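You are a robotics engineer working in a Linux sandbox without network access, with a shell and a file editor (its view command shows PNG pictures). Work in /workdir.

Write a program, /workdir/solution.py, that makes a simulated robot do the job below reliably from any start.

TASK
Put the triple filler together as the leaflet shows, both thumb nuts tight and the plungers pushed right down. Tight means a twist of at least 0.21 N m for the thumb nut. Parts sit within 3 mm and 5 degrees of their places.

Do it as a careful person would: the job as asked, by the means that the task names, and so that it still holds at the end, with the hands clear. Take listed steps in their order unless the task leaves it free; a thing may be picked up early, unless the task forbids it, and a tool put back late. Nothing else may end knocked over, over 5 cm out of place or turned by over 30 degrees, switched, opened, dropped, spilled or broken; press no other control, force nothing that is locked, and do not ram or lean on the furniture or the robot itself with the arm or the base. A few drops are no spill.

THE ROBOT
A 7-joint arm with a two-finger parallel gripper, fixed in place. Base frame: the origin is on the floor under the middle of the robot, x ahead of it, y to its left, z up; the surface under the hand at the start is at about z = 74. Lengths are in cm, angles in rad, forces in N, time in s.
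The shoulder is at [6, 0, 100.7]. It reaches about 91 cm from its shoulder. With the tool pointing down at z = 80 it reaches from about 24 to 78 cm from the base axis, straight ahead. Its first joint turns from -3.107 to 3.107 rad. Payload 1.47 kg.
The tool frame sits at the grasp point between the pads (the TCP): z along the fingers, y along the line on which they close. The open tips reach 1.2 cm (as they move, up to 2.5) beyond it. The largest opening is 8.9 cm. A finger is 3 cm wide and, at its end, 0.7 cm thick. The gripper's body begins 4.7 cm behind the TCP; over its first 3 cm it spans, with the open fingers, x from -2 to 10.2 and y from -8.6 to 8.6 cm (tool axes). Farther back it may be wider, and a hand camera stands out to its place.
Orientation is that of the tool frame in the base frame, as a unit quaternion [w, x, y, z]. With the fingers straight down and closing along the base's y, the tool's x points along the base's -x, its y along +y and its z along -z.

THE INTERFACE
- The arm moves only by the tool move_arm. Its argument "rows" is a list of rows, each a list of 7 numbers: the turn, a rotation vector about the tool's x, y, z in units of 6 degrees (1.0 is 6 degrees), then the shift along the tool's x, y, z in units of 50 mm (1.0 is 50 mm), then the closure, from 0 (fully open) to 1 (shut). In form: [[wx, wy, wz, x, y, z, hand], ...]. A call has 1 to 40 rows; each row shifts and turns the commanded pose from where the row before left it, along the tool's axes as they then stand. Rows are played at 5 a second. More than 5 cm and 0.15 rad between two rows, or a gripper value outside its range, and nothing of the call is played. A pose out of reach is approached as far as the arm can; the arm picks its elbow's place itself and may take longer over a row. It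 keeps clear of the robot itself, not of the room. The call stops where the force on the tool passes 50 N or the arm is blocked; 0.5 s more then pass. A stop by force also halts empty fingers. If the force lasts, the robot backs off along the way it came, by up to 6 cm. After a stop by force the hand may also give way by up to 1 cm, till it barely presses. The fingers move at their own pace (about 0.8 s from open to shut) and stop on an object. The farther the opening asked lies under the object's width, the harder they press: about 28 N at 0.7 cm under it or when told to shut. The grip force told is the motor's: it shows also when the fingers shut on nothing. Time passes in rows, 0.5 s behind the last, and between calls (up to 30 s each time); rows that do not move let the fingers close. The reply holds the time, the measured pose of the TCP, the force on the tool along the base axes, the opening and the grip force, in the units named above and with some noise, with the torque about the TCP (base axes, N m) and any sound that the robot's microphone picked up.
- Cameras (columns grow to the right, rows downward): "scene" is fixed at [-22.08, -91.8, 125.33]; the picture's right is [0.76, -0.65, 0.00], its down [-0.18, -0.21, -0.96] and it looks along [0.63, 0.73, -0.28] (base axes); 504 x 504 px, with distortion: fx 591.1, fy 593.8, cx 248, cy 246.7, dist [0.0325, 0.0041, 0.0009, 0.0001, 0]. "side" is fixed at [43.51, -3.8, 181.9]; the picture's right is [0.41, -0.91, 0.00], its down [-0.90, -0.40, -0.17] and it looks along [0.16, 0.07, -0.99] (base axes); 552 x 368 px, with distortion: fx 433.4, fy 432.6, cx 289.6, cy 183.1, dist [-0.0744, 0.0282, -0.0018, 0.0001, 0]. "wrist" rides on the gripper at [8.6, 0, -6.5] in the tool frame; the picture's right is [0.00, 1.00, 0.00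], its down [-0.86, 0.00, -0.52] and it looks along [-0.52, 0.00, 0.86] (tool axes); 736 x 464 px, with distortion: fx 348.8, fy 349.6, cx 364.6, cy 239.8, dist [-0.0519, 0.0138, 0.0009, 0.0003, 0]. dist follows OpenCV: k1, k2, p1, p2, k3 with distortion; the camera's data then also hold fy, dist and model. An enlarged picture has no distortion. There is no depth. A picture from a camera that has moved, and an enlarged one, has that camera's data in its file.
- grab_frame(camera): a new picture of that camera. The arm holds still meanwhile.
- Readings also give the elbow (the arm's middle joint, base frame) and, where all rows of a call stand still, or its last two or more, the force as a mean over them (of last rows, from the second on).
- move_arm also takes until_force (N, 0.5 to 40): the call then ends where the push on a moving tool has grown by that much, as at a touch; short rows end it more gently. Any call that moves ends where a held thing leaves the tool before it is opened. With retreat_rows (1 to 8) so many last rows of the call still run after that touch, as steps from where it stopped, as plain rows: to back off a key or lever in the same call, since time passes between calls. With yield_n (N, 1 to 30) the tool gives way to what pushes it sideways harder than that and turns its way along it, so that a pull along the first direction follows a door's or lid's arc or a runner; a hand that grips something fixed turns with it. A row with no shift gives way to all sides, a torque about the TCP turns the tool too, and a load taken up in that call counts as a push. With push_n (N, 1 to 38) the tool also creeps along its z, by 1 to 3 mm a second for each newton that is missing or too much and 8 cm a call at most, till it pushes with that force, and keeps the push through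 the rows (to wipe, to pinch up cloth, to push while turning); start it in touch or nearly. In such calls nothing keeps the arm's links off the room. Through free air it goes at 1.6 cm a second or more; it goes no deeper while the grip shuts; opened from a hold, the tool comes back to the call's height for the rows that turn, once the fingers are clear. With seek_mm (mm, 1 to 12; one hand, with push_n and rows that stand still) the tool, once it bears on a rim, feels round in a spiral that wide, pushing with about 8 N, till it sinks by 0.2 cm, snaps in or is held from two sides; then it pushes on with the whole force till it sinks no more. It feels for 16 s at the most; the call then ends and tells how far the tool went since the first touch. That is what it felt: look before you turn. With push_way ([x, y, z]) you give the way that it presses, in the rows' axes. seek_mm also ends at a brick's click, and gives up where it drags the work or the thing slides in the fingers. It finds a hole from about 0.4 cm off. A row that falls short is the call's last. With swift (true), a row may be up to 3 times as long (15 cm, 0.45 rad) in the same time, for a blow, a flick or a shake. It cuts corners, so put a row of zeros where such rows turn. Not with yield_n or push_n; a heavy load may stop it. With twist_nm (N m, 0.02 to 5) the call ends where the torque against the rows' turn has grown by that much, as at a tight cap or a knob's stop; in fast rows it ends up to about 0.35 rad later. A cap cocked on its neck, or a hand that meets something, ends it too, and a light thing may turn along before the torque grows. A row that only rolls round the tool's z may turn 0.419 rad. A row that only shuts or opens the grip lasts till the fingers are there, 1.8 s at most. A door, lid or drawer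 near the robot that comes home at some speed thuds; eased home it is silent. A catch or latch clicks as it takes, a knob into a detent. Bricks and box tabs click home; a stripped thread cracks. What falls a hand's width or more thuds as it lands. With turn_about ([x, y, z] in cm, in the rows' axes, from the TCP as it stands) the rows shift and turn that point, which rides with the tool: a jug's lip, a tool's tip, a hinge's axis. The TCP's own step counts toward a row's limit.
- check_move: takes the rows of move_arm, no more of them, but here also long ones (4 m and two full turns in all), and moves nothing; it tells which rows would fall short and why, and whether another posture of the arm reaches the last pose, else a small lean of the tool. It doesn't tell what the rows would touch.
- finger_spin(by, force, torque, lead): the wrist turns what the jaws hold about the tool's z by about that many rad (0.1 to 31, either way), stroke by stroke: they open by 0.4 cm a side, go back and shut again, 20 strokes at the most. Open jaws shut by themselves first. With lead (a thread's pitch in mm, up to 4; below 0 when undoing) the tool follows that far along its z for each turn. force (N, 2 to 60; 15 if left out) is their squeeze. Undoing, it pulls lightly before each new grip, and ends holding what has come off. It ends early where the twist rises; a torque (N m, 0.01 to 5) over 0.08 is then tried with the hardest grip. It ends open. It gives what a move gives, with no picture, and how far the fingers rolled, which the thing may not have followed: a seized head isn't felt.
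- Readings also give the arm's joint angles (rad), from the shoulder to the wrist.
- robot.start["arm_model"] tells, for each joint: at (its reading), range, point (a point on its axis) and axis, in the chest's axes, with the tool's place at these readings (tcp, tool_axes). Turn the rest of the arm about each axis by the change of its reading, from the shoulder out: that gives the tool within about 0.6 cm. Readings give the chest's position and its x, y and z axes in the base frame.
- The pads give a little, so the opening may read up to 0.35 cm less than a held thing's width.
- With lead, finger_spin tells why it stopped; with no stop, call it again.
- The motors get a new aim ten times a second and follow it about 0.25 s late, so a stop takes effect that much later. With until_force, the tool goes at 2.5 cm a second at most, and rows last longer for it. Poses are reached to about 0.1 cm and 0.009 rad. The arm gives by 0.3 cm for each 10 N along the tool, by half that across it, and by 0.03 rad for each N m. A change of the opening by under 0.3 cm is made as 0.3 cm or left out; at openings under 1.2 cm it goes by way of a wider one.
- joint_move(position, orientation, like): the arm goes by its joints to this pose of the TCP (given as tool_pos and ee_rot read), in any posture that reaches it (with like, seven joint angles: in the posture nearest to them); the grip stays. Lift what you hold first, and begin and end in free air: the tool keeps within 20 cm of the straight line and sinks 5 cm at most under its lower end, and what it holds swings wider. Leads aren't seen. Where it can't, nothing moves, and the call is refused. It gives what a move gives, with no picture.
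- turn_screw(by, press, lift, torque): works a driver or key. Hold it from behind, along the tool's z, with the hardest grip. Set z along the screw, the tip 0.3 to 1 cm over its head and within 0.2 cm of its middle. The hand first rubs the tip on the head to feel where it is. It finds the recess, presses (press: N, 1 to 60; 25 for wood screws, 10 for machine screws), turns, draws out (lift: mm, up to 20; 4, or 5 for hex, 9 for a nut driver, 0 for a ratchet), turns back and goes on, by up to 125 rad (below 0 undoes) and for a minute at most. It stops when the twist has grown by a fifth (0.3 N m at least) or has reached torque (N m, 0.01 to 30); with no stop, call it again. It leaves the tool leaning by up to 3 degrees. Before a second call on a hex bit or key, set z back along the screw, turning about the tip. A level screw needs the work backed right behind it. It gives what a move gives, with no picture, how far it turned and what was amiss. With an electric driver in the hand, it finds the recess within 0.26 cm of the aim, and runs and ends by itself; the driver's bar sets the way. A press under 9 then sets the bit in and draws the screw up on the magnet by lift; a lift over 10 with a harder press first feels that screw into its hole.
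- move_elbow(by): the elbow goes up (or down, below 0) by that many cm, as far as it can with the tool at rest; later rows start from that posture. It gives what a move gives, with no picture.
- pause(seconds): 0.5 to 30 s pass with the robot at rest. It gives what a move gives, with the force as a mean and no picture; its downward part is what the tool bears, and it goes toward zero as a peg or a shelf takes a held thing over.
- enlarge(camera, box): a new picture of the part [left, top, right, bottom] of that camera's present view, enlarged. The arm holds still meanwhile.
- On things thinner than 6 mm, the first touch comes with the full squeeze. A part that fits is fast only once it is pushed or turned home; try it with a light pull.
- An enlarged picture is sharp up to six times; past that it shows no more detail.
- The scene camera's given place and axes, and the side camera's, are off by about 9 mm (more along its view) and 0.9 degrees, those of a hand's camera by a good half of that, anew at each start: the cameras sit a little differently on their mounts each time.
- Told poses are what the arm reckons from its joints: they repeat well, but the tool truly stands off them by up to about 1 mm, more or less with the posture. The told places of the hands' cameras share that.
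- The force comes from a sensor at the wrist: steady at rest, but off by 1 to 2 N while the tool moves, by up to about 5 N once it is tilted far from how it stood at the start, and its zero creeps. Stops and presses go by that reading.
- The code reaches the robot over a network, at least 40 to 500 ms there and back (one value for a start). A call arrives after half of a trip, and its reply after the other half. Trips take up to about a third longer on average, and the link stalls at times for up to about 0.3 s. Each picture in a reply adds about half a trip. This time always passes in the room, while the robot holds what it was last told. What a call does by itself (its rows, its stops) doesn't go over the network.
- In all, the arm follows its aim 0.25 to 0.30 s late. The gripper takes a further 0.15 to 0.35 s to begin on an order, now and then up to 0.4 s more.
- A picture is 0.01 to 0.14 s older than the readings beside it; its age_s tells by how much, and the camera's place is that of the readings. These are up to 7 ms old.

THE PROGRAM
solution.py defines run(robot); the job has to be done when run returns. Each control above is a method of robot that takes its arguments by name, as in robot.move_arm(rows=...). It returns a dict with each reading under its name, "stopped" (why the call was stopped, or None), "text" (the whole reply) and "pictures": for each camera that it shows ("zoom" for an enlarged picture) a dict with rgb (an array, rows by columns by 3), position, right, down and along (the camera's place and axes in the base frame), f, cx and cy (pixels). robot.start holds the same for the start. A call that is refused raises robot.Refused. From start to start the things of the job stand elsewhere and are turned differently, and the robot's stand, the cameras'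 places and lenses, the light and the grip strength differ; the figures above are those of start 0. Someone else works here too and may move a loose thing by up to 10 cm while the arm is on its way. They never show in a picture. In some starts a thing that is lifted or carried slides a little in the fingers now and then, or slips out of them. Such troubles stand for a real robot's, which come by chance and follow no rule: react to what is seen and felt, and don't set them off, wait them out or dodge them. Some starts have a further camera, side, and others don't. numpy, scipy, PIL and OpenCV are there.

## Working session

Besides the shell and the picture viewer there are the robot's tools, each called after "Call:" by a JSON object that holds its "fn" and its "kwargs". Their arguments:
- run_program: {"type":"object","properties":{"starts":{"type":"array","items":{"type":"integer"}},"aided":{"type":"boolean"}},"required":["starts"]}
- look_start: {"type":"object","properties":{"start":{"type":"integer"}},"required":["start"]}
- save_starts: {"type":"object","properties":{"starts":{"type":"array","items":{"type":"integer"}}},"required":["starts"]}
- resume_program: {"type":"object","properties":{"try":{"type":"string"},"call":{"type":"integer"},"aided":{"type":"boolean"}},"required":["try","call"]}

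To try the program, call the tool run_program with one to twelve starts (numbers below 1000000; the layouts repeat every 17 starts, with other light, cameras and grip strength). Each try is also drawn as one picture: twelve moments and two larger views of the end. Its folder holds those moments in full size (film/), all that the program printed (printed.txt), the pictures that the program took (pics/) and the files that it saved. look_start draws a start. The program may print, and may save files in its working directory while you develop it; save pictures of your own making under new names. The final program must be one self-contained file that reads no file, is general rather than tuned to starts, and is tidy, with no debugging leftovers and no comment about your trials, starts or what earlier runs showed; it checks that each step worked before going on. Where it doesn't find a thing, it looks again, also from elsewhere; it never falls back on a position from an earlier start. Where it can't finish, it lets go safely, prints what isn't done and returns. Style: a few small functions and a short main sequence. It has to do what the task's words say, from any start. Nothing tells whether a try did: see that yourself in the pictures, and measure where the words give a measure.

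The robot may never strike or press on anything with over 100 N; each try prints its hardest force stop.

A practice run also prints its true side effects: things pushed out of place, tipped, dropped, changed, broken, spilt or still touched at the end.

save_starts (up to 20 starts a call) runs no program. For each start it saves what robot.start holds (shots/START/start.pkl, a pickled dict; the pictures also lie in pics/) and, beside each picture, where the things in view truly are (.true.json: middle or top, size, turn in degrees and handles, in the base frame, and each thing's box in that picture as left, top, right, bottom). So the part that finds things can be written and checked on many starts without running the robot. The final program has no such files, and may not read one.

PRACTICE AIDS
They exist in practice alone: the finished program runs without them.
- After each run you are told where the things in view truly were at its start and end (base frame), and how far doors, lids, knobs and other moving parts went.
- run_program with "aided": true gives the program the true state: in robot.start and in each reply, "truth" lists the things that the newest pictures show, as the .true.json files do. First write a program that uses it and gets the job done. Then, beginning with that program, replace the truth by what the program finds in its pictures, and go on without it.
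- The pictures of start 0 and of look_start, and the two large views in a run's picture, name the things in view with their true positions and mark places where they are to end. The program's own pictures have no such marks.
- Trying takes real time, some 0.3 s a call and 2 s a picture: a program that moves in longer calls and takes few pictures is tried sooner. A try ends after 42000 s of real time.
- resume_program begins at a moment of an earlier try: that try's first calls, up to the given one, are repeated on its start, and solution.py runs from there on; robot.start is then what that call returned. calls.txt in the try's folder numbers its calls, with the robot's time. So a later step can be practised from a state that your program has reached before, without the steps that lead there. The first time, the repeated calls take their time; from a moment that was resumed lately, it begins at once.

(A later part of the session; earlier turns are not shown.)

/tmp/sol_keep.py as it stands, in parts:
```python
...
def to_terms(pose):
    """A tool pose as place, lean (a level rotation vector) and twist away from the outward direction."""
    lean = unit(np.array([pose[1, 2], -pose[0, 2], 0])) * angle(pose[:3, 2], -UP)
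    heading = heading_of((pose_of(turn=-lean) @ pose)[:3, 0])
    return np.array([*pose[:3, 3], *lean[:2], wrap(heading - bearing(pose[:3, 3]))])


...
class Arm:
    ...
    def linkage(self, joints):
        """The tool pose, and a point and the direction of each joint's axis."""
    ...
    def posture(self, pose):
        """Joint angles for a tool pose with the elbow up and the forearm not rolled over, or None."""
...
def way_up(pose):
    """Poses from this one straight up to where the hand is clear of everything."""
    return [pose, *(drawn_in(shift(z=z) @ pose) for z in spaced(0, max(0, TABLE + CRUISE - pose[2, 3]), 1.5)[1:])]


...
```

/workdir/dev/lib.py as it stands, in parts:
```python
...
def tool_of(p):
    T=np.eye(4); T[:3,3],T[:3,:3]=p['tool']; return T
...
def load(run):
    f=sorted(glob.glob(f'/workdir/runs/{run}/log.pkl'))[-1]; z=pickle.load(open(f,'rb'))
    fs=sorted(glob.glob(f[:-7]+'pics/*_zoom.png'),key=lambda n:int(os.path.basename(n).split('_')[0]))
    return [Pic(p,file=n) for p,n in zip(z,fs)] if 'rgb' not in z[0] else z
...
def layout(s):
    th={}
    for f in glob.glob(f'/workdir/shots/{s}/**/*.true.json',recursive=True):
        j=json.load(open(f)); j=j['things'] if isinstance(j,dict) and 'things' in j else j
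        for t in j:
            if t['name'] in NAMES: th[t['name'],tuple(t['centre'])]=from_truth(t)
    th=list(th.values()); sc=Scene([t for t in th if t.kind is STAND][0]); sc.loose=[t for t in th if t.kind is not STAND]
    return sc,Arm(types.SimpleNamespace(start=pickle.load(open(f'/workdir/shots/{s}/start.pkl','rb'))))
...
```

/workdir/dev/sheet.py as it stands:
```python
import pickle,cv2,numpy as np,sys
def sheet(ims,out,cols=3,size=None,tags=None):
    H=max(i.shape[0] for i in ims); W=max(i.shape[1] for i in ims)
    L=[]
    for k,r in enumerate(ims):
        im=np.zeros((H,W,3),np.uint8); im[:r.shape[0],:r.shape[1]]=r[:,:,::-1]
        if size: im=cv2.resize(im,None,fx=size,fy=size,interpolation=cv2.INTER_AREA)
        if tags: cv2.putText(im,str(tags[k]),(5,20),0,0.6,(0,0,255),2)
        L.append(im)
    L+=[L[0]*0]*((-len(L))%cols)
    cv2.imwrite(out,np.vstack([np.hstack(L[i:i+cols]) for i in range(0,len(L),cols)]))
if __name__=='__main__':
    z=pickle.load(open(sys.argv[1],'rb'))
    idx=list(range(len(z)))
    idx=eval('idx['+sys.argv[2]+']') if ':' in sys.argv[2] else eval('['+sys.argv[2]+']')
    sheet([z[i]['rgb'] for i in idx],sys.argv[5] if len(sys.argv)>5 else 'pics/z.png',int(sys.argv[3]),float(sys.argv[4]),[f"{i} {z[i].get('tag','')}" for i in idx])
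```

```bash
cd /workdir && cat src/c_vision.py src/d_scene.py
```

```text
# ---------------------------------------------------------------- matching shapes to pictures

# How far a fit may be expected to move a pose: along x, y, z (cm) and about x, y, z (degrees).
LEVEL = (1, 1, 0, 0, 0, 10)
LOOSE = (1, 1, 1, 10, 10, 10)
FIXED = (0, 0, 0, 0, 0, 0)
MOUNT_ERROR = (.6, .6, .6, .6, .6, .6)
OPPONENTS = np.float32([[1 / 3, 1 / 3, 1 / 3], [.7, 0, -.7], [-.35, .7, -.35]])


def in_steps(blur):
    """The nearest of a few widths, so that blurred pictures can be used again."""
    return 1.5 ** int(np.clip(round(np.log(blur) / np.log(1.5)), 1, 7))


def told_pose(picture):
    return np.r_[np.transpose([picture[key] for key in ('right', 'down', 'along', 'position')]), [[0, 0, 0, 1]]]


class View:
    """An undistorted picture of the wrist camera; mount is the camera's true pose in its told frame."""

    def __init__(self, picture, mount, tool, width):
        self.pose = told_pose(picture) @ mount
        self.f, self.centre = picture['f'], np.array([picture['cx'], picture['cy']])
        self.rgb = np.uint8(picture['rgb'])
        self.free = np.pad(np.ones(np.subtract(self.rgb.shape[:2], 6), np.uint8), 3)
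        for (low, high), side in product(hand_boxes(width)[:4], (-1, 1)):
            corners = grid(*zip(low - 0.1, high + (0.2, 0.3, 0.1))) * (1, side, 1)
            cv2.fillConvexPoly(self.free, cv2.convexHull(np.int32(self.project(apply(tool, corners)))), 0)

    def project(self, points):
        local = apply(inv(self.pose), points)
        return self.centre + self.f * local[..., :2] / np.maximum(local[..., 2:], 0.5)

    def scale(self, point):
        """Pixels to a cm at that point."""
        return self.f / max(apply(inv(self.pose), point)[2], 0.5)

    def pick(self, image, pixels):
        column, row = np.moveaxis(np.clip(pixels + 0.5, 0, np.subtract(image.shape[1::-1], 1)).astype(int), -1, 0)
        return image[row, column]

    def shows(self, points):
        return self.pick(self.free, self.project(points)) > 0

    def colours(self):
        return cv2.transform(cv2.LUT(self.rgb, np.log(np.arange(256, dtype=np.float32) + 30)), OPPONENTS)

    @lru_cache(10)
    def smoothed(self, blur):
        return cv2.GaussianBlur(self.colours(), (0, 0), blur)

    @lru_cache(20)
    def grain(self, blur):
        """Each pixel's edge direction as a complex number with the angle doubled; soft shadows count little."""
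        square = 0
        for colour in cv2.split(self.colours()):
            sharp, soft = (cv2.GaussianBlur(colour, (0, 0), blur * share) for share in (0.35, 1))
            down, right = np.gradient(sharp - 0.9 * soft)
            square += (right + 1j * down) ** 2
        real, imaginary, size = (cv2.GaussianBlur(np.float32(part), (0, 0), blur * 0.45)
                                 for part in (square.real, square.imag, abs(square)))
        faint = 5 * np.quantile(size, 0.3) + (0.015 / blur) ** 2 + 0.1 * cv2.GaussianBlur(size, (0, 0), blur * 3)
        return np.complex64((real + 1j * imaginary) / (size + faint))

    def is_blank(self, points, radius):
        """Which points are seen to have next to no edges round them."""
        shown = self.shows(points)
        if not shown.any():
            return shown
        scale = self.scale(points[shown].mean(axis=0))
        busy = (abs(self.grain(in_steps(0.2 * scale))) > 0.3) | (self.free == 0)
        share = cv2.blur(np.float32(busy), (int(1.4 * radius * scale) + 1,) * 2)
        return shown & (self.pick(share, self.project(points)) < 0.03)

    def outline(self, thing, others=(), coarse=False):
        """The edges of a thing that no other hides: points, their tangents, and which are thin lines."""
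        eye = self.pose[:3, 3]
        cell = 2 ** round(np.log2(norm(eye - thing.middle) / (6 if coarse else 40)))
        edges = thing.kind.outline(tuple((apply(inv(thing.pose), eye) // cell + 0.5) * cell), coarse)
        points = apply(thing.pose, edges[:, :3])
        seen = np.ones(len(points), bool)
        for other in others:
            aside = norm(np.cross(other.middle - eye, unit(thing.middle - eye)))
            if other is not thing and aside < other.kind.radius + thing.kind.radius:
                seen &= ~other.kind.hides(apply(inv(other.pose), points), apply(inv(other.pose), eye))
        return points[seen], edges[seen, 3:6] @ thing.pose[:3, :3].T, edges[seen, 6] > 0

    def strike_out(self, thing):
        """Masks the outline of a thing, and all of the leaflet, so that its edges aren't taken for those of another."""
        if self.shows(thing.surface).any():
            points, tangents, _ = self.outline(thing)
            dashes = np.int32(self.project(points[:, None] + tangents[:, None] * [[-0.25], [0.25]]) + 0.5)
            cv2.polylines(self.free, dashes, False, 0, 2)
            if thing.kind is LEAFLET:
                cv2.fillConvexPoly(self.free, cv2.convexHull(np.vstack(dashes)), 0)

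    def normals(self, points, tangents):
        return unit((self.project(points + 0.01 * tangents) - self.project(points)) @ [[0, 1], [-1, 0]])

    def agreement(self, thing, offsets, tolerance, others=()):
        """For each offset of the thing: the outline's points that edges bear out, and those in sight, as shares."""
        points, tangents, _ = self.outline(thing, others, coarse=True)
        expected = np.complex64(self.normals(points, tangents) @ [1, -1j]) ** 2
        lens = np.array([[self.f, 0, self.centre[0] + 0.5], [0, self.f, self.centre[1] + 0.5], [0, 0, 1]]) @ self.pose[:3, :3].T
        u, v, depth = np.float32(lens @ (points - self.pose[:3, 3]).T)[:, None] + np.float32(lens @ offsets.T)[..., None]
        (rows, columns), depth = self.free.shape, np.maximum(depth, 0.5)
        index = np.clip(v / depth, 0, rows - 1).astype(int) * columns + np.clip(u / depth, 0, columns - 1).astype(int)
        grain = self.grain(in_steps(tolerance * self.scale(thing.middle) / 1.5))
        free = self.free.take(index)
        return np.array([((grain.take(index) * free) @ expected).real, free.sum(axis=1)]) / max(len(points), 1)

    def matches(self, thing, others, reach):
        """Edges near the outline: rows of point (thing's frame), normal of the edge's plane of sight, weight."""
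        points, tangents, thin = self.outline(thing, others)
        pixels, normals = self.project(points), self.normals(points, tangents)
        span = max(2.5, reach * self.scale(thing.middle))
        steps = np.linspace(-span, span, 21)
        blur = in_steps(span / 3.3) / 2.1
        image = self.smoothed(blur)

        def sample(across, along=0.0):
            spots = pixels[:, None] + normals[:, None] * (steps[:, None] + across) + along * normals[:, None, ::-1] * (1, -1)
            return cv2.remap(image, np.float32(spots), None, cv2.INTER_LINEAR, borderMode=cv2.BORDER_REPLICATE)

        if len(points) == 0:
            return np.zeros((0, 7))
        before, here, after = sample(-blur), sample(0), sample(blur)
        strength = np.where(thin[:, None], 2 * (before + after - 2 * here)[..., 0], norm(after - before, axis=2))
        askew = norm(sample(0, blur) - sample(0, -blur), axis=2)[:, 1:-1]
        left, middle, right = strength[:, :-2], strength[:, 1:-1], strength[:, 2:]
        plain = np.maximum(middle - 2 * askew, 0) * (middle > left) * (middle >= right)
        plain = plain / (plain + 0.03)
        best = np.arange(len(points)), (plain * np.exp(-2 * (steps[1:-1] / span) ** 2)).argmax(axis=1)
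        peak = (left - right)[best] / np.minimum(2 * (left + right - 2 * middle)[best], -1e-6)
        found = pixels + normals * (steps[1:-1][best[1]] + np.clip(peak, -1, 1) * span / 10)[:, None]
        planes = np.c_[normals, -((found - self.centre) * normals).sum(axis=1) / self.f]
        clear = np.all([self.pick(self.free, found + side * normals) for side in (-3, 0, 3)], axis=0)
        return np.c_[apply(inv(thing.pose), points), planes, plain[best]][clear]


class Camera:
    """The wrist camera."""

    def __init__(self, arm):
        picture = arm.call('grab_frame', camera='wrist')['pictures']['wrist']
        self.arm, self.mount, self.on_tool = arm, np.eye(4), inv(arm.pose) @ told_pose(picture)
        self.f, self.centre = picture['f'], np.array([picture['cx'], picture['cy']])
        self.size = np.array(picture['rgb'].shape[1::-1])

    def shoot(self, *boxes):
        """Views of parts of the picture, whose corners are given as shares of its size."""
        self.arm.call('pause', seconds=0.5)
        replies = [self.arm.call('enlarge', camera='wrist', box=(np.clip(box, 0, 1) * self.size).ravel().tolist())
                   for box in boxes]
        return [View(reply['pictures']['zoom'], self.mount, self.arm.pose, self.arm.width) for reply in replies]

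    def wide(self):
        return self.shoot([(0, 0), (1, 1)])

    def quarters(self):
        return self.shoot(*([corner, corner + 0.52] for corner in grid((0, 0.48), (0, 0.48))))

    def close_up(self, thing, margin):
        local = apply(inv(self.arm.pose @ self.on_tool @ self.mount), thing.surface)
        reach = [(local[:, :2] + side * margin) / np.maximum(local[:, 2:], 1) for side in (-1, 1)]
        shares = np.clip((self.centre + self.f * np.vstack(reach)) / self.size, 0, 1)
        return self.shoot([shares.min(axis=0) - 0.03, shares.max(axis=0) + 0.03])


def adjust(thing, sightings, spreads, freedom, axes=np.eye(4), mount_freedom=FIXED):
    """Moves the thing, and turns the camera in its mount, till the outline lies on the (view, matches) given."""
    freedom, total = np.r_[freedom, mount_freedom], np.zeros(12)
    pivot = shift(*thing.middle - axes[:3, 3]) @ axes
    for spread in spreads:
        pose = pivot @ pose_of(total[:3], total[3:6]) @ inv(pivot) @ thing.pose
        mount = pose_of(total[6:9], total[9:])
        normal, gradient = np.eye(12), total / (freedom + 1e-9)
        for view, matches in sightings:
            camera, planes = view.pose @ mount, matches[:, 3:6]
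            seen, about = apply(inv(camera) @ pose, matches[:, :3]), apply(inv(pivot) @ pose, matches[:, :3])
            ways = planes @ (inv(pivot) @ camera)[:3, :3].T
            slopes = np.c_[ways, np.radians(np.cross(about, ways)), -planes, -np.radians(np.cross(seen, planes))] * freedom
            misses = (planes * seen).sum(axis=1)
            weights = matches[:, 6] / (1 + (misses / spread) ** 2) ** 2 / (2 * spreads[-1]) ** 2
            normal += slopes.T * weights @ slopes
            gradient += slopes.T * weights @ misses
        total -= freedom * np.linalg.solve(normal, gradient)
    return pivot @ pose_of(total[:3], total[3:6]) @ inv(pivot) @ thing.pose, pose_of(total[6:9], total[9:])


def fit(thing, views, others=(), freedom=LEVEL, axes=np.eye(4), reaches=(.4, .3, .2, .12, .08), in_sight=0.7):
    """A copy of the thing that lies on the edges near it, and the share of its outline that they bear out."""
    others = [other for other in others if other is not thing]
    views = [view for view in views if view.shows(thing.surface).any()] or views[:1]
    for reach in reaches:
        sightings = [(view, view.matches(thing, others, reach)) for view in views]
        thing = Thing(thing.kind, adjust(thing, sightings, np.geomspace(2 * reach, reach / 2, 4), freedom, axes)[0])
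    support = [matches[:, 6] / (1 + ((apply(inv(view.pose) @ thing.pose, matches[:, :3]) * matches[:, 3:6]).sum(axis=1)
                                     / max(0.06, 1 / view.scale(thing.middle))) ** 4) for view, matches in sightings]
    return thing, np.hstack(support).sum() / max(len(np.hstack(support)), in_sight * len(thing.kind.outline()))


def best_offset(thing, views, offsets, tolerance, others=()):
    """The thing shifted by the offset that agrees best with the views: (agreement, thing)."""
    views = [view for view in views if view.shows(thing.middle + offsets).any()] or views[:1]
    borne_out, in_sight = sum(view.agreement(thing, offsets, tolerance, others) for view in views)
    scores = borne_out / np.maximum(in_sight + 0.1, 0.8)
    return scores.max(), thing.moved(shift(*offsets[scores.argmax()]))


def scan(kind, views, spots, tolerance, leans=(0,), headings=(), others=()):
    """The likeliest ways for a thing to lie on the spots, the best first: (agreement, thing)."""
    found = []
    spots = spots[~np.any([view.is_blank(spots + min(kind.height / 2, 2) * UP, min(kind.radius, 6)) for view in views], axis=0)]
    patches = np.unique(spots // (tolerance * 24, tolerance * 24, 0.1), axis=0, return_inverse=True)[1]
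    for patch, lean in product(range(patches.max() + 1 if len(spots) else 0), leans):
        here = spots[patches == patch]
        all_round = np.arange(0, 360 if kind.is_round and not kind.reversible else 180, 100 * tolerance / kind.radius)
        for heading in headings or ([0] if kind.is_round and lean % 180 == 0 else all_round):
            thing = resting(kind, *here.mean(axis=0), heading, lean)
            found.append(best_offset(thing, views, here - here.mean(axis=0), tolerance, others))
    return sorted(found, key=lambda pair: -pair[0])


def calibrate(stand, views):
    """Finds how the camera truly sits on its mount from views of the stand: (the stand's pose, mount)."""
    sightings = []
    for view in views:
        around = grid(spaced(-2.4, 2.4, 0.2), spaced(-2.4, 2.4, 0.2), (-1, 0, 1))
        seen, support = fit(best_offset(stand, [view], around, 0.25)[1], [view], freedom=LOOSE)
        if support > 0.4 and view.shows(seen.surface).mean() > 0.6:
            sightings.append((view, view.matches(seen, (), 0.08)))
    return adjust(stand, sightings, np.geomspace(3, 0.06, 10), LEVEL, mount_freedom=MOUNT_ERROR)


# ---------------------------------------------------------------- finding things

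SURE, LIKELY = 0.75, 0.55       # likeness: the share of an outline that edges bear out, over what is usual


def best_first(pairs):
    return sorted(pairs, key=lambda pair: -pair[0])


def is_shown(thing, views):
    return np.any([view.shows(thing.surface) for view in views], axis=0).mean() > 0.6


def is_printed_all_over(thing, views):
    points = thing.surface
    return sum(view.is_blank(points, 3).sum() for view in views) < 0.025 * sum(view.shows(points).sum() for view in views)


def blue_end_up(plunger, views):
    """The plunger, turned end for end if that puts its cap where the pictures are bluer."""
    ends = apply(plunger.pose, np.outer((0.7, 7.7), UP))
    redness = sum((view.pick(view.smoothed(2), view.project(ends))[:, 1] for view in views if view.shows(ends).all()),
                  np.zeros(2))
    return plunger if redness[1] <= redness[0] else Thing(PLUNGER, plunger.pose @ shift(z=PLUNGER.height) @ turn(y=180))


def settled(thing, views, others):
    """The thing fitted as it rests on a level top, or askew if that fits clearly better: (likeness, thing)."""
    kind, others = thing.kind, [other for other in others if other is not thing]
    if kind is PLUNGER:
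        thing = blue_end_up(thing, views)
    level, support = fit(thing, views, others, reaches=(.4, .25, .15, .08) if kind.is_round else (1, .6, .3, .15, .08))
    if kind.grips and support > 0.3 * kind.plain:
        askew, better = fit(level, views, others, LOOSE)
        if better > 1.15 * support and askew.surface[:, 2].min() > TABLE - 0.2:
            level, support = askew, better / 1.15
    return support / kind.plain, level


def tumbled(thing, views, others):
    """The best match among tilted copies of a thing, for one that is propped on another: (likeness, thing)."""
    half = np.ptp(thing.kind.surface, axis=0) / 2
    tilts = grid(range(-3, 4), range(-3, 4), [0]) * 35 / [norm(half[1:]), norm(half[::2]), 1]
    around = grid(spaced(-1.2, 1.2, 0.3), spaced(-1.2, 1.2, 0.3), spaced(-1, 2, 0.3))
    copies = [Thing(thing.kind, thing.pose @ pose_of(half[2] * UP, tilt) @ shift(z=-half[2])) for tilt in tilts]
    ranked = best_first(best_offset(tilted, views, around, 0.3) for tilted in copies)
    return best_first(settled(tilted, views, others) for _, tilted in ranked[:4])[0]


def candidates(kind, views, spots, others, leans=(0,), headings=()):
    """Things of the kind that may lie on the spots beside the others: (likeness, thing), the best first."""
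    picked = []
    for agreement, thing in scan(kind, views, spots, kind.tolerance, leans, headings):
        if len(picked) < (10 if kind.is_round else 5) and agreement > 0.12 and not any(map(thing.overlaps, others)):
            if sum(norm(thing.middle - other.middle) < 2 for other in picked) < min(len(leans), 3):
                picked.append(thing)
    return best_first(settled(thing, views, others) for thing in picked)


def table_spots(kind, things=(), near=24):
    """Spots on the table that the things leave bare."""
    spots = grid(spaced(near, 104, kind.tolerance), spaced(-58, 58, kind.tolerance), [TABLE])
    for thing in things:
        spots = spots[KDTree(thing.surface[:, :2]).query(spots[:, :2], distance_upper_bound=0.6)[0] > 0.6]
    return spots


def top_spots(kind, things):
    """Spots on the flat tops of the things."""
    return np.vstack([apply(thing.pose, piece.top(kind.tolerance) + piece.offset) for thing in things if thing.lean < 2
                      for piece in thing.kind.pieces if isinstance(piece, Block)])


def as_held(part, tool, views):
    """The part where it is in the fingers, in which it may have slid or swung: (likeness, part)."""
    _, support = fit(part, views, freedom=(.03, .03, .03, .3, .3, .3), reaches=(.1, .08))
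    pads = tool @ shift(z=1.4)
    slides = grid(spaced(-1.8, 1.8, 0.12), [0], spaced(-1.2, 2.4, 0.12)) @ tool[:3, :3].T
    swung = [part.moved(pads @ turn(y=by) @ inv(pads)) for by in spaced(-36, 36, 15 / part.kind.radius)]
    ranked = best_first(best_offset(each, views, slides, 0.12) for each in swung)
    slid, better = max((fit(each, views, (), (1, .1, 1, 1, 10, 1), tool) for _, each in [(0, part), *ranked[:8]]),
                       key=lambda pair: pair[1])
    return (better / part.kind.plain, slid) if better > 1.15 * support else (support / part.kind.plain, part)


class Scene:
    """What is known of the table: the stand, the heights of the parts seated on it, and the loose things."""

    def __init__(self, stand):
        self.stand, self.seated, self.fastened, self.loose = stand, {}, set(), []

    def part_at(self, seat, height):
        return Thing(seat.kind, self.stand.pose @ shift(seat.x, 0, height))

    def filler(self, but=None):
        return [self.stand, *(self.part_at(*pair) for pair in self.seated.items() if pair[0] is not but)]

    @property
    def things(self):
        return self.filler() + self.loose

    def obstacles(self, but=None):
        return np.vstack([thing.surface for thing in self.filler(but) + self.loose if thing is not but])

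    def all_of(self, kind):
        return [thing for thing in self.loose if thing.kind is kind]

    def lacks(self, kind):
        return sum(thing.kind is kind for thing in self.things) < kind.count

    def find_stand(self, views, others=()):
        """The stand fitted anew with the parts on it, searched for round its place if need be: (likeness, stand)."""
        pieces = [piece.at(seat.x, height) for seat, height in self.seated.items() for piece in seat.kind.pieces]
        whole = Thing(replace(STAND, pieces=STAND.pieces + pieces), self.stand.pose)
        found = [fit(whole, views, others, in_sight=0.3)[::-1]]
        if found[0][0] < 0.9 * STAND.plain:
            spots = whole.pose[:3, 3] + grid(spaced(-12, 12, 0.4), spaced(-12, 12, 0.4), [0])
            ranked = scan(whole.kind, views, spots, 0.4, headings=list(whole.heading + spaced(-45, 45, 3)), others=others)
            found += [fit(thing, views, others, reaches=(.8, .5, .3, .15, .08))[::-1] for _, thing in ranked[:4]]
        support, whole = best_first(found)[0]
        return support / STAND.plain, Thing(STAND, whole.pose)

    def check_seat(self, seat, views):
        """Notes whether a part sits in the seat, and how high, if the views show the place."""
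        part, others = self.part_at(seat, seat.home), self.filler(but=seat)
        if not is_shown(part, views):
            return
        raised = best_offset(part, views, grid((-.15, 0, .15), (-.15, 0, .15), spaced(0, seat.slack, 0.1)), 0.15, others)[1]
        support, part = best_first(fit(guess, views, others, (.1, .1, .3, .5, .5, .5), reaches=(.25, .15, .1, .08))[::-1]
                                   for guess in (part, raised))[0]
        upright = part.lean < 5 and norm(part.middle - self.part_at(seat, part.foot).middle) < 0.3
        least = LIKELY if self.seated.pop(seat, None) else SURE
        if support > least * seat.kind.plain and upright and -0.4 < part.foot - seat.home < seat.slack:
            self.seated[seat] = part.foot if part.foot > seat.home + 0.3 else seat.home

    def check_open_seats(self, views):
        """Checks the seats that are ready for their parts and have no other part over them."""
        for index, seat in reversed(list(enumerate(SEATS))):
            stacked = [other for other in SEATS if other is not seat and (other.x == seat.x or PLATE in (other.kind, seat.kind))]
            if seat not in self.fastened and all((other in self.seated) == (SEATS.index(other) < index) for other in stacked):
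                self.check_seat(seat, views)

    def admit(self, found, least, views):
        for likeness, thing in best_first(found):
            if likeness > least and self.lacks(thing.kind) and not any(map(thing.overlaps, self.things)):
                self.loose.append(thing)
                for view in views:
                    view.strike_out(thing)

    def search_upright(self, kind, views, _):
        if kind is LEAFLET:
            found = candidates(kind, views, table_spots(kind, near=76), (), kind.rests, range(-16, 17, 2))
            return [pair for pair in found if is_printed_all_over(pair[1], views)]
        if kind is PLATE_REST:
            hidden = [resting(kind, *plate.middle[:2], TABLE, plate.heading) for plate in self.all_of(PLATE)
                      if abs(plate.middle[2] - TABLE - 1.9) < 0.2]
            if hidden:
                return [(1, hidden[0])]
        spots = table_spots(kind, self.things) + PLATE_REST.height * UP * (kind is PLATE)
        racked = [Thing(kind, rack.pose @ shift(*hole)) for rack in self.all_of(RACK) for hole in RACK_HOLES if kind is PLUNGER]
        return candidates(kind, views, spots, self.things) + [settled(thing, views, self.things) for thing in racked]

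    def search_fallen(self, kind, views, _):
        return candidates(kind, views, table_spots(kind, self.things), self.things, kind.rests)

    def search_tops(self, kind, views, _):
        return candidates(kind, views, top_spots(kind, self.things), self.things, kind.rests)

    def search_propped(self, kind, views, found):
        vague = [thing for _, thing in best_first(found) if thing.kind is kind and not any(map(thing.overlaps, self.things))]
        return [tumbled(thing, views, self.things) for thing in vague[:4]]

    def take_stock(self, views):
        """Checks that the loose things are where they were, and searches ever more widely for those that aren't."""
        found = [settled(thing, views, self.things) for thing in self.loose if is_shown(thing, views)]
        self.loose = [thing for thing in self.loose if not is_shown(thing, views)]
        for view, thing in product(views, self.things):
            view.strike_out(thing)
        self.admit(found, SURE, views)
        searches = [*product([self.search_upright], (RACK, LEAFLET, *PARTS, PLATE_REST)),
                    *product([self.search_fallen, self.search_tops, self.search_propped], PARTS)]
        for search, kind in searches:
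            if self.lacks(kind):
                found += search(kind, views, found)
                self.admit(found, SURE, views)
        self.admit(found, LIKELY, views)
        self.found = found
```

```bash
cd /workdir && cat dev/harness.py dev/lib.py dev/s.sh dev/resume.py dev/v.py; ls runs | tail -30
```

```text
# ---- development harness
import pickle as _pickle, time as _time, traceback as _tb
NAMES={'filler stand':STAND,'filler nozzle':NOZZLE,'filler barrel':BARREL,'filler plunger':PLUNGER,'clamp plate':PLATE,'thumb nut':NUT,'filler rack':RACK,'plate rest':PLATE_REST,'leaflet':LEAFLET}
def from_truth(t):
    k=NAMES[t['name']]; x,y,_=t['centre']
    if k is LEAFLET: return Thing(k,shift(x,y,74)@turn(z=t['yaw']+90)@shift(-9.7)@turn(y=30))
    return resting(k,x,y,t['foot_top_z'][0],t['yaw'],t['tilt'])
_LOG=[]; _PICS=[]; DROPS=0
def note(*a):
    _LOG.append('# '+' '.join(str(np.round(x,2)) if isinstance(x,(float,np.ndarray)) else str(x) for x in a))
class Spy:
    STD=('time','tool_pos','ee_rot','contact_force','ft_torque','gripper_width','grasp_force','joint angles','elbow','chest position','chest axes',"joints allow a turn about the tool's z of")
    def __init__(s,r): s._r=r; s.start=r.start; s.Refused=r.Refused; s.n=0; s.last=r.start; s.fresh=False; s.rng=np.random.default_rng()
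    def inject(s,name,k):
        if not DROPS or name!='move_arm': return None
        rows=k['rows']
        if rows[0][6]<1: s.fresh=True
        if rows[0][6]==1 and len(rows)>10 and k.get('until_force')==TOUCH and s.last['gripper_width']>1.5 and s.fresh:
            s.fresh=False
            if s.rng.random()<DROPS:
                j=int(s.rng.integers(3,len(rows)-1)); s._r.move_arm(rows=rows[:j],until_force=TOUCH); s.n+=2
                s._r.move_arm(rows=[[0.]*6+[max(0,1-(s.last['gripper_width']+.8)/8.9)]]*3)
                r=dict(s._r.move_arm(rows=[[0.]*6+[1.]])); r['stopped']='injected drop'; r['text']+='\ninjected drop in row %d'%j; return r
    def __getattr__(s,name):
        def call(**k):
            brief={a:(len(b) if a=='rows' else np.round(b,2).tolist() if not isinstance(b,str) else b) for a,b in k.items() if a not in ('like','orientation','push_way','position')}
            try: r=s.inject(name,k) or getattr(s._r,name)(**k)
            except Exception as e:
                _LOG.append(f'{s.n} {name} {brief} REFUSED {e}'); raise
            s.n+=1
            line=f'{s.n} {name} {brief}'
            if 'tool_pos' in r and name not in ('grab_frame',):
                s.last=r
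                line+=f" t{r['time']} p{r['tool_pos']} F{r['contact_force']} T{r['ft_torque']} w{r['gripper_width']} g{r['grasp_force']} "+' | '.join(l for l in r['text'].split('\n') if l.split(':')[0] not in s.STD)
            for c,p in r.get('pictures',{}).items():
                if c=='zoom':
                    p=dict(p); del p['rgb']; p.update(n=s.n,truth=r.get('truth'),read={q:s.last[q] for q in ('tool_pos','ee_rot','gripper_width','joint angles','contact_force')},tag=str(s.n))
                    p['tool']=(np.array(s.last['tool_pos']),Rotation.from_quat(np.roll(s.last['ee_rot'],-1)).as_matrix()); p['width']=s.last['gripper_width']
                    line+=f' pic{len(_PICS)}'; _PICS.append(p)
            _LOG.append(line)
            return r
        return call
_run=run
def run(robot):
    t0=_time.process_time()
    try: _run(Spy(robot))
    except Exception: print(_tb.format_exc()[-900:])
    finally:
        open('log.txt','w').write('\n'.join(_LOG)+'\n'); _pickle.dump(_PICS,open('log.pkl','wb'))
        print('cpu %.0f s, %d pics, %d MB'%(_time.process_time()-t0,len(_PICS),__import__('resource').getrusage(0).ru_maxrss/1000))
def _fmt(x):
    if isinstance(x,Thing): return '%s%s l%.1f h%.1f'%(x.kind.name[-6:],np.round(x.middle,2).tolist(),x.lean,x.heading)
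    if isinstance(x,Seat): return 'seat(%s %g)'%(x.kind.name[-6:],x.x)
    if isinstance(x,Hold): return 'hold(c%.1f l%.0f%s)'%(x.cost,angle(x.pose[:3,2],-UP),'' if x.is_firm else ' rough')
    if isinstance(x,np.ndarray) and x.shape==(4,4): return str(np.round(to_terms(x),1).tolist())
    if isinstance(x,tuple): return ' '.join(map(_fmt,x))
    if isinstance(x,(bool,int,np.bool_)): return str(x)
    if isinstance(x,(float,np.floating)): return '%.2f'%x
    return ''
def _trace(owner,name,after=None,before=False):
    f=owner[name] if isinstance(owner,dict) else getattr(owner,name)
    def g(*a,**k):
        if before: note('>>>',name,_fmt(a))
        try: r=f(*a,**k)
        except Setback as e: note('!!!',name,e,after(*a) if after else ''); raise
        if not before or r is not None: note(name,_fmt(a),'->',_fmt(r),after(*a) if after else '')
        return r
    owner.__setitem__(name,g) if isinstance(owner,dict) else setattr(owner,name,g)
_FITS=[]; _fit=fit
def fit(*a,**k):
    r=_fit(*a,**k); _FITS.append(r); del _FITS[:-6]; return r
def _last(n): return lambda *a:'fits '+' '.join('%.2f'%(q/t.kind.plain) for t,q in _FITS[-n:] if t.kind.name==_FITS[-1][0].kind.name)
_G=globals()
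for _n in ('pick','insert','set_down','screw','draw_nearer'): _trace(_G,_n,before=True)
_trace(_G,'as_held',_last(5)); _trace(Cell,'look_again',_last(4))
_trace(Scene,'find_stand',_last(5))
_trace(Scene,'check_seat',lambda s,seat,*a:'%s foot %.2f off %.2f lean %.1f %s'%(s.seated.get(seat),_FITS[-1][0].foot,norm((_FITS[-1][0].middle-s.part_at(seat,0).middle)[:2]),_FITS[-1][0].lean,_last(1)()))
_admit=Scene.admit; _Q={}
def _adm(s,found,*a):
    _Q.update({id(t):l for l,t in found}); return _admit(s,found,*a)
Scene.admit=_adm
_trace(Scene,'take_stock',lambda s,*a:'; '.join('%s %d,%d,%.1f l%d q%.2f'%(t.kind.name[-4:],*t.middle[:2].round(),t.foot,t.lean,_Q[id(t)]) for t in s.loose)+' LACKS '+','.join(k.name for k in NAMES.values() if s.lacks(k)))
_shoot=Camera.shoot
def _sh(s,*b):
    r=_shoot(s,*b)
    for p in _PICS[-len(b):]: p['mount']=s.mount
    return r
Camera.shoot=_sh
import pickle,json,time,types,sys,glob
sys.path.insert(0,'/workdir/dev')
from sheet import sheet
import os
exec(''.join(open(f).read() for f in sorted(glob.glob('/workdir/src/[a-z]_*.py'))))
exec(open('/workdir/dev/harness.py').read().split('_LOG=[]')[0])
np.set_printoptions(precision=2,suppress=True,linewidth=200)
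def tool_of(p):
    T=np.eye(4); T[:3,3],T[:3,:3]=p['tool']; return T
def view_of(p,mount=np.eye(4)):
    v=View(p,mount,tool_of(p),p['width']); v.rgb=p['rgb']; return v
def things_of(p): return [from_truth(t) for t in p['truth'] if t['name'] in NAMES]
class Pic(dict):
    def __missing__(s,k):
        if k=='rgb': return cv2.imread(s['file'])[:,:,::-1].copy()
        raise KeyError(k)
def load(run):
    f=sorted(glob.glob(f'/workdir/runs/{run}/log.pkl'))[-1]; z=pickle.load(open(f,'rb'))
    fs=sorted(glob.glob(f[:-7]+'pics/*_zoom.png'),key=lambda n:int(os.path.basename(n).split('_')[0]))
    return [Pic(p,file=n) for p,n in zip(z,fs)] if 'rgb' not in z[0] else z
def draw(v,things,others=(),k=1,mask=True,col=(255,0,0)):
    im=cv2.resize(v.rgb,None,fx=k,fy=k,interpolation=cv2.INTER_CUBIC)
    if mask:
        cs,_=cv2.findContours(cv2.resize(v.free,None,fx=k,fy=k),cv2.RETR_LIST,cv2.CHAIN_APPROX_NONE); cv2.drawContours(im,cs,-1,(0,160,0),1)
    for t in things:
        P,_,th=v.outline(t,others)
        for q,h in zip(v.project(P),th):
            if abs(q).max()<5000: cv2.circle(im,tuple(np.int32(((q+.5)*k-.5)*16)),16,(255,0,255) if h else col,-1,cv2.LINE_AA,4)
    return im
SHORT={k.name[-6:].strip():k for k in NAMES.values()}
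TH=r'([a-z ]{6})\[([-\d., e]+)\] l([-\d.]+) h([-\d.]+)'
def parse_things(line):
    out=[]
    for n,m,l,h in re.findall(TH,line):
        k=SHORT[n.strip()]; out.append(Thing(k,shift(*eval(m))@turn(z=float(h))@turn(y=float(l))@shift(z=-k.height/2)))
    return out
def events(run):
    """(line, last picture, seated dict)"""
    z=load(run); pic=None; seated={}; lastidx=-1
    for line in open(f'/workdir/runs/{run}/log.txt'):
        m=re.search(r' pic(\d+)',line)
        if m: pic=int(m[1])
        if line[0]=='#':
            yield line,z,pic,dict(seated)
            m=re.match(r'# (check_seat|screw)\s+seat\((.{6}) (\S+)\).*?->\s+(\S+)',line)
            if m:
                seat=[s for s in SEATS if s.kind is SHORT[m[2].strip()] and s.x==float(m[3])][0]
                if m[1]=='screw': seated[seat]=seat.home
                elif m[4]=='None': seated.pop(seat,None)
                else: seated[seat]=float(m[4])
def layout(s):
    th={}
    for f in glob.glob(f'/workdir/shots/{s}/**/*.true.json',recursive=True):
        j=json.load(open(f)); j=j['things'] if isinstance(j,dict) and 'things' in j else j
        for t in j:
            if t['name'] in NAMES: th[t['name'],tuple(t['centre'])]=from_truth(t)
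    th=list(th.values()); sc=Scene([t for t in th if t.kind is STAND][0]); sc.loose=[t for t in th if t.kind is not STAND]
    return sc,Arm(types.SimpleNamespace(start=pickle.load(open(f'/workdir/shots/{s}/start.pkl','rb'))))
def state(run,call):
    """scene (true things, as of the last pictures before that call) and arm"""
    s=int(run.split('start')[1]); sc,arm=layout(s%17); z=load(run); S={}
    for line,z,pic,seated in events(run):
        if pic is not None and z[pic]['n']>call: break
        S=seated
        if line.startswith('# find_stand'): sc.stand=parse_things(line.split('->')[1])[0]
    sc.seated=S; zs=[p for p in z if p['n']<=call]; th=[]
    for p in zs[::-1][:16]:
        for t in things_of(p):
            if t.kind is not STAND and not any(o.kind is t.kind and norm(o.middle-t.middle)<1.5 for o in th+sc.filler()) and sum(o.kind is t.kind for o in th+sc.filler())<t.kind.count: th.append(t)
    sc.loose=th; arm.joints=np.array(zs[-1]['read']['joint angles']); arm.pose=arm.aim=tool_of(zs[-1])
    return sc,arm,zs
#!/bin/bash
# s.sh run fromcall tocall [cols]
a=$(grep -n "^$2 " runs/$1/log.txt | head -1 | cut -d: -f1); b=$(grep -n "^$3 " runs/$1/log.txt | head -1 | cut -d: -f1)
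sed -n "${a},${b:-9999}p" runs/$1/log.txt | grep -v 'pause' | sed -e "s/'//g" -e 's/move_arm //' -e 's/, /,/g' -e 's/mean force: \[[^]]*\]//' -e 's/{camera.*}//' -e 's/ T\[[^]]*\]//' -e 's/the force on the tool changed.*/touch/' -e 's/until_force: /uf/' -e 's/rows: //' | grep -v 'joint_move' | awk '/enlarge/{if(last)next; last=1; print; next}{last=0; print}' | cut -c1-${4:-190}
# resume.py RUN CALL: dev build whose calibration is replaced by the state of that run at that call
from lib import *
run,call=sys.argv[1],int(sys.argv[2]); stand=None; fast=set(); done=False
for line,z,pic,seated in events(run):
    if pic is not None and z[pic]['n']>call: break
    S=seated
    if line.startswith('# find_stand'): stand=parse_things(line.split('->')[1])[0]
    if line.startswith('# >>> pick') and 'lunger' in line: done=True
mount=[p for p in z if p['n']<=call][-1]['mount']
os.system('/workdir/dev/build.sh')
open('/workdir/solution.py','a').write(f'''
def _cal(s):
    s.camera.mount=np.array({mount.tolist()}); s.scene=Scene(Thing(STAND,np.array({stand.pose.tolist()})))
    s.scene.seated={{SEATS[i]:h for i,h in {[(SEATS.index(s),h) for s,h in S.items()]}}}
    if {done}: s.scene.fastened=set(NUT_SEATS)
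Cell.calibrate_camera=_cal
if {done}: del STEPS['screwing the thumb nuts tight']
''')
print(len(S),'seated',done,stand.middle,stand.heading)
# v.py run call,call.. : draw truth outlines over the pictures
from lib import *
z=load(sys.argv[1]); ns=eval('['+sys.argv[2]+']')
ims=[];tags=[]
for p in z:
    if p['n'] in ns:
        v=view_of(p,p['mount']); th=things_of(p) if p.get('truth') and len(sys.argv)<6 else []
        ims.append(draw(v,th,th)); tags.append(p['n'])
sheet(ims,'pics/z.png',int(sys.argv[3]) if len(sys.argv)>3 else 1,float(sys.argv[4]) if len(sys.argv)>4 else None,tags)
021_start25
021_start28
022_start16
023_start25
024_start16
025_start25
026_start34
026_start35
026_start37
026_start38
026_start40
026_start41
026_start43
026_start44
026_start46
026_start49
027_start36
027_start37
027_start39
027_start42
027_start44
027_start45
027_start46
027_start47
027_start48
027_start50
028_start37
029_start37
030_start51
030_start56
```

```bash
cd /workdir && grep -n "REFUSED" runs/027_*/log.txt | cut -c1-400 | head -20; n=$(grep -n REFUSED runs/027_start46/log.txt | head -1 | cut -d: -f1); sed -n "$((n-22)),$((n+14))p" runs/027_start46/log.txt | cut -c1-420
```

```text
runs/027_start37/log.txt:267:209 joint_move {} REFUSED it found no way there; nothing moved
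runs/027_start37/log.txt:998:795 joint_move {} REFUSED it found no way there; nothing moved
runs/027_start44/log.txt:570:460 joint_move {} REFUSED it found no way there; nothing moved
runs/027_start46/log.txt:550:437 joint_move {} REFUSED it found no way there; nothing moved
420 pause {'seconds': 0.5} t925.7 p[50.13, -20.5, 76.95] F[0.2, 0.2, 0.8] T[-0.02, 0.03, -0.04] w3.56 g27.7 mean force: [0.16, 0.26, 0.63]
421 enlarge {'camera': 'wrist', 'box': [236.87, 248.69, 458.17, 464.0]} pic175
# >>> set_down  
422 move_arm {'rows': 16, 'until_force': 6.0} t930.5 p[50.14, -21.07, 78.28] F[-0.5, -0.3, -0.3] T[0.02, -0.04, -0.07] w3.56 g28.3 
423 move_arm {'rows': 6, 'until_force': 3} t932.5 p[50.21, -21.11, 76.87] F[-0.9, 0.0, 0.8] T[-0.03, -0.09, -0.06] w3.56 g28.5 stopped in row 6: the force on the tool changed by as much as was asked; the commanded pose now lies on the row's line, as far along as the tool got
424 move_arm {'rows': 1} t933.9 p[50.21, -21.11, 76.87] F[-0.7, -0.3, 0.2] T[0.02, -0.09, -0.08] w5.11 g0.0 mean force: [-0.71, -0.2, 0.36]
425 move_arm {'rows': 7} t936.2 p[50.18, -21.05, 80.83] F[-0.7, -0.7, 0.0] T[0.07, -0.07, -0.11] w5.11 g0.1 
# >>> pick  nozzle[50.05, -21.01, 75.33] l62.1 h154.3 hold(c1.4 l10) [48.8, -20.4, 77.4, -22.6, -47.0, -0.2]
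426 move_arm {'rows': 1} t939.0 p[50.2, -21.05, 80.84] F[-0.9, -0.5, 0.2] T[0.04, -0.11, -0.11] w5.11 g0.1 mean force: [-0.77, -0.6, 0.19]
427 move_arm {'rows': 15} t942.9 p[50.29, -21.23, 101.04] F[-0.7, -0.2, 0.2] T[0.0, -0.1, -0.08] w5.11 g0.1 
428 joint_move {} t946.6 p[48.78, -20.41, 101.0] F[0.0, 1.0, 0.5] T[-0.06, 0.06, -0.14] w5.11 g0.0 
429 move_arm {'rows': 15, 'until_force': 6.0} t955.6 p[48.73, -20.39, 81.13] F[0.1, 1.2, 0.8] T[-0.07, 0.09, -0.16] w5.11 g0.1 
430 pause {'seconds': 0.5} t957.0 p[48.73, -20.39, 81.15] F[-0.1, 1.1, 0.8] T[-0.06, 0.07, -0.13] w5.11 g0.0 mean force: [-0.06, 1.14, 0.72]
431 enlarge {'camera': 'wrist', 'box': [254.27, 269.74, 448.46, 460.63]} pic176
# look_again  nozzle[50.05, -21.01, 75.33] l62.1 h154.3 -> nozzle[50.41, -20.54, 75.33] l62.1 h139.9 fits 0.81 0.28 1.08 1.11
432 move_arm {'rows': 5} t959.3 p[49.37, -19.62, 81.18] F[0.1, 1.3, 0.6] T[-0.09, 0.08, -0.16] w5.11 g0.0 
433 move_arm {'rows': 10, 'until_force': 6.0} t962.1 p[49.29, -19.63, 77.42] F[0.0, 1.5, 0.6] T[-0.09, 0.06, -0.16] w5.11 g0.1 
434 move_arm {'rows': 1} t964.1 p[49.28, -19.64, 77.43] F[-0.1, 1.6, 0.6] T[-0.11, 0.07, -0.18] w3.53 g27.8 mean force: [-0.03, 1.45, 0.61]
435 pause {'seconds': 0.5} t965.4 p[49.28, -19.64, 77.43] F[0.0, 1.4, 0.7] T[-0.09, 0.07, -0.16] w3.53 g27.4 mean force: [-0.06, 1.45, 0.63]
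436 enlarge {'camera': 'wrist', 'box': [244.3, 261.12, 453.12, 464.0]} pic177
# >>> insert  seat(nozzle 0)
437 move_arm {'rows': 17} t970.1 p[49.18, -19.53, 100.97] F[0.1, 1.2, 0.2] T[-0.08, 0.05, -0.16] w3.53 g27.6 
437 joint_move {} REFUSED it found no way there; nothing moved
438 move_arm {'rows': 15} t973.6 p[60.04, -9.19, 100.95] F[0.1, 0.8, -0.2] T[-0.13, 0.01, -0.03] w3.53 g27.9 out of reach, approached as far as the arm can: row 11 (row 11: joint 6 at its end (1 is at the shoulder); short by 0.6 cm and 0.035 rad)
# !!! insert the arm fell short of a pose 
439 move_arm {'rows': 11, 'until_force': 12} t974.9 p[59.91, -9.2, 101.42] F[0.1, 0.7, -0.3] T[-0.11, 0.01, -0.03] w3.53 g28.0 out of reach, approached as far as the arm can: row 2 (row 2: joint 6 at its end (1 is at the shoulder); short by 0.6 cm and 0.0 rad)
# >>> set_down  
440 move_arm {'rows': 32, 'until_force': 6.0} t978.9 p[56.28, -13.96, 101.3] F[0.0, 0.3, -0.3] T[-0.05, 0.0, -0.02] w3.53 g27.7 out of reach, approached as far as the arm can: row 11 (row 11: joint 6, 7 at its end (1 is at the shoulder); short by 0.6 cm and 0.017 rad)
# !!! set_down the arm fell short of a pose 
441 move_arm {'rows': 11, 'until_force': 12} t980.1 p[56.14, -13.94, 101.84] F[-0.1, 0.6, -0.3] T[-0.12, -0.02, -0.03] w3.53 g27.4 out of reach, approached as far as the arm can: row 2 (row 2: joint 6, 7 at its end (1 is at the shoulder); short by 0.6 cm and 0.0 rad)
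# >>> set_down  
442 move_arm {'rows': 30, 'until_force': 6.0} t982.5 p[55.0, -15.3, 101.61] F[-0.2, 0.5, -0.3] T[-0.08, -0.04, -0.02] w3.53 g27.8 out of reach, approached as far as the arm can: row 6 (row 6: joint 6, 7 at its end (1 is at the shoulder); short by 0.4 cm and 0.017 rad)
# !!! set_down the arm fell short of a pose 
443 move_arm {'rows': 11, 'until_force': 12} t983.7 p[54.89, -15.22, 102.08] F[0.0, 0.3, -0.5] T[-0.05, -0.01, -0.02] w3.53 g27.8 out of reach, approached as far as the arm can: row 2 (row 2: joint 6, 7 at its end (1 is at the shoulder); short by 0.6 cm and 0.0 rad)
# >>> set_down  
444 move_arm {'rows': 29, 'until_force': 6.0} t985.8 p[54.15, -16.11, 102.0] F[0.1, 0.4, -0.3] T[-0.07, 0.01, -0.02] w3.53 g28.0 out of reach, approached as far as the arm can: row 5 (row 5: joint 6, 7 at its end (1 is at the shoulder); short by 0.4 cm and 0.017 rad)
# !!! set_down the arm fell short of a pose 
```

```bash
cd /workdir && python3 -c "
import pickle,numpy as np
s=pickle.load(open('shots/0/start.pkl','rb')); np.set_printoptions(precision=3,suppress=True)
for k,v in s['arm_model'].items(): print(k,np.array(v))
print(s['text'])
"; ls runs/027_start46; head -5 runs/027_start46/calls.txt
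```

```text
at [ 0.854  0.047  0.015  1.711 -0.001  1.383 -2.273]
range [[-3.054  3.054]
 [-2.025  2.059]
 [-3.054  3.054]
 [-0.052  3.159]
 [-3.054  3.054]
 [-1.658  3.107]
 [-3.054  3.054]]
point [[ 6.    0.    0.  ]
 [ 6.    0.    0.  ]
 [ 6.9   1.04 29.27]
 [10.29  5.04 29.02]
 [32.94 31.84 30.27]
 [32.94 31.84 30.27]
 [37.85 37.66 20.58]]
axis [[ 0.     0.     1.   ]
 [-0.754  0.657  0.   ]
 [ 0.031  0.035  0.999]
 [-0.764  0.645  0.001]
 [ 0.634  0.75  -0.186]
 [-0.764  0.645  0.   ]
 [ 0.001  0.001 -1.   ]]
slides [False False False False False False False]
tcp [37.86 37.67  5.6 ]
tool_axes [[-1.    -0.    -0.001]
 [-0.     1.     0.001]
 [ 0.001  0.001 -1.   ]]
time: 0.0
tool_pos: [37.87, 37.66, 106.32]
ee_rot: [0.0, 0.0, 1.0, 0.001]
contact_force: [0.0, 0.0, 0.0]
ft_torque: [0.0, 0.0, 0.0]
gripper_width: 8.88
grasp_force: 0.1
joint angles: [0.853, 0.047, 0.016, 1.71, 0.0, 1.382, -2.272]
elbow: [10.3, 5.0, 129.71]
chest position: [0.0, -0.0, 100.71]
chest axes: [[1.0, -0.0002, 0.0], [0.0002, 1.0, 0.0], [0.0, 0.0, 1.0]]
calls.txt
film
film.png
log.pkl
log.txt
pics
printed.txt
solution.py
1 0.2 s grab_frame
2 1.4 s move_arm
3 6.2 s joint_move
4 7.5 s pause
5 7.7 s enlarge
```

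```bash
cd /workdir/dev && export OMP_NUM_THREADS=1 OPENBLAS_NUM_THREADS=1 && cat > t50.py <<'E'
from lib import *
for run,call in (('027_start46',437),('027_start37',209),('027_start37',795),('027_start44',460)):
    z=load(run); p=[p for p in z if p['n']<=call][-1]
    sc,arm=layout(int(run.split('start')[1])%17)
    j=np.array(p['read']['joint angles']); T=tool_of(p)
    print(run,p['n'],j,to_terms(T))
    print('  planned',arm.posture(T)); top=way_up(T)[-1]; print('  top',arm.posture(top), arm.linkage(arm.posture(top))[1][[3,4,6]] if arm.posture(top) is not None else '')
E
python3 t50.py; cd ..; for x in "37 205 213" "37 792 799" "44 457 464"; do set -- $x; dev/s.sh 027_start$1 $2 $3; done
```

```text
027_start46 436 [-0.26  0.62  0.08  2.63  0.5  -1.03  0.02] [ 49.28 -19.64  77.43 -33.69 -39.7  -15.97]
  planned [-0.19  0.62  0.01  2.64  0.49 -1.01  0.06]
  top [-0.57 -0.37  0.07  2.58 -1.33  0.14  1.47] [[  1.35   3.42 129.9 ]
 [ 29.18 -12.57 115.65]
 [ 40.26 -12.05 110.29]]
027_start37 208 [ 0.33  0.24  0.1   2.54 -1.77  0.76  2.67] [ 48.33   7.46  77.57 -28.81 -40.68 -45.55]
  planned [ 0.48  0.24 -0.05  2.54 -1.76  0.73  2.68]
  top [ 0.44 -0.42  0.02  2.55 -1.08  0.86  1.76] [[ -0.45  -2.92 129.6 ]
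 [ 29.33  11.65 118.02]
 [ 38.95  13.99 110.67]]
027_start37 794 [ 1.03  0.85 -0.42  2.51 -0.2  -1.26  0.31] [ 45.13  33.15  76.94  42.67 -42.2    5.22]
  planned [ 0.53  0.79  0.1   2.53 -0.14 -1.21 -0.11]
  top [ 1.06 -0.18 -0.45  2.69 -0.27 -0.44  0.09] [[  7.71  -1.63 130.37]
 [ 27.9   14.78 106.78]
 [ 35.98  23.93 108.48]]
027_start44 459 [-0.45  0.8  -0.1   2.45 -0.01 -1.15  0.08] [ 52.34 -27.73  76.93 -30.86 -51.48   0.1 ]
  planned [-0.54  0.79 -0.    2.45  0.   -1.15 -0.  ]
  top [-0.54 -0.08  0.    2.61  0.   -0.44 -0.  ] [[  8.42  -1.44 130.33]
 [ 30.74 -14.77 106.73]
 [ 41.2  -21.06 108.48]]
205 {10,uf6.0} t415.6 p[48.37,7.45,77.57] F[0.1,0.2,-0.3] w5.07 g0.1 
206 {1} t417.7 p[48.33,7.46,77.57] F[-0.1,0.2,-0.2] w3.61 g27.6 
208 enlarge  pic75
# >>> insert  seat(barrel -5)
209 {17} t423.4 p[48.36,7.47,100.96] F[-0.2,0.3,-0.3] w3.61 g28.3 
210 {26} t429.5 p[63.8,-0.67,101.03] F[-0.9,0.5,-0.4] w3.61 g27.9 
211 {11,uf6.0} t436.2 p[63.81,-0.81,86.62] F[-0.6,0.2,-0.5] w3.61 g27.8 
213 enlarge  pic76
792 {1} t2072.5 p[45.13,33.15,76.94] F[0.4,-0.3,1.0] w2.55 g27.7 
794 enlarge  pic260
# >>> insert  seat(lunger 5)
795 {18} t2078.3 p[45.19,33.15,101.04] F[0.2,0.1,0.2] w2.55 g27.8 
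796 {24} t2084.3 p[63.35,9.28,100.96] F[-0.5,0.2,-0.4] w2.55 g28.1 
797 {5,uf6.0} t2087.1 p[63.39,9.31,96.41] F[-0.3,1.3,-0.3] w2.55 g27.8 
799 enlarge  pic261
457 {1} t1504.0 p[52.34,-27.73,76.93] F[-0.3,-1.5,-0.8] w2.56 g28.3 
459 enlarge  pic126
# >>> insert  seat(lunger -5)
460 {18} t1511.0 p[52.32,-27.65,100.95] F[-0.3,-1.1,-1.7] w2.56 g27.9 
461 {25} t1517.5 p[55.54,-8.37,100.96] F[-0.2,-1.5,-1.4] w2.56 g28.2 
462 {5,uf6.0} t1520.6 p[55.6,-8.28,96.38] F[-0.1,-1.2,-1.7] w2.56 g28.0 
464 enlarge  pic127
```

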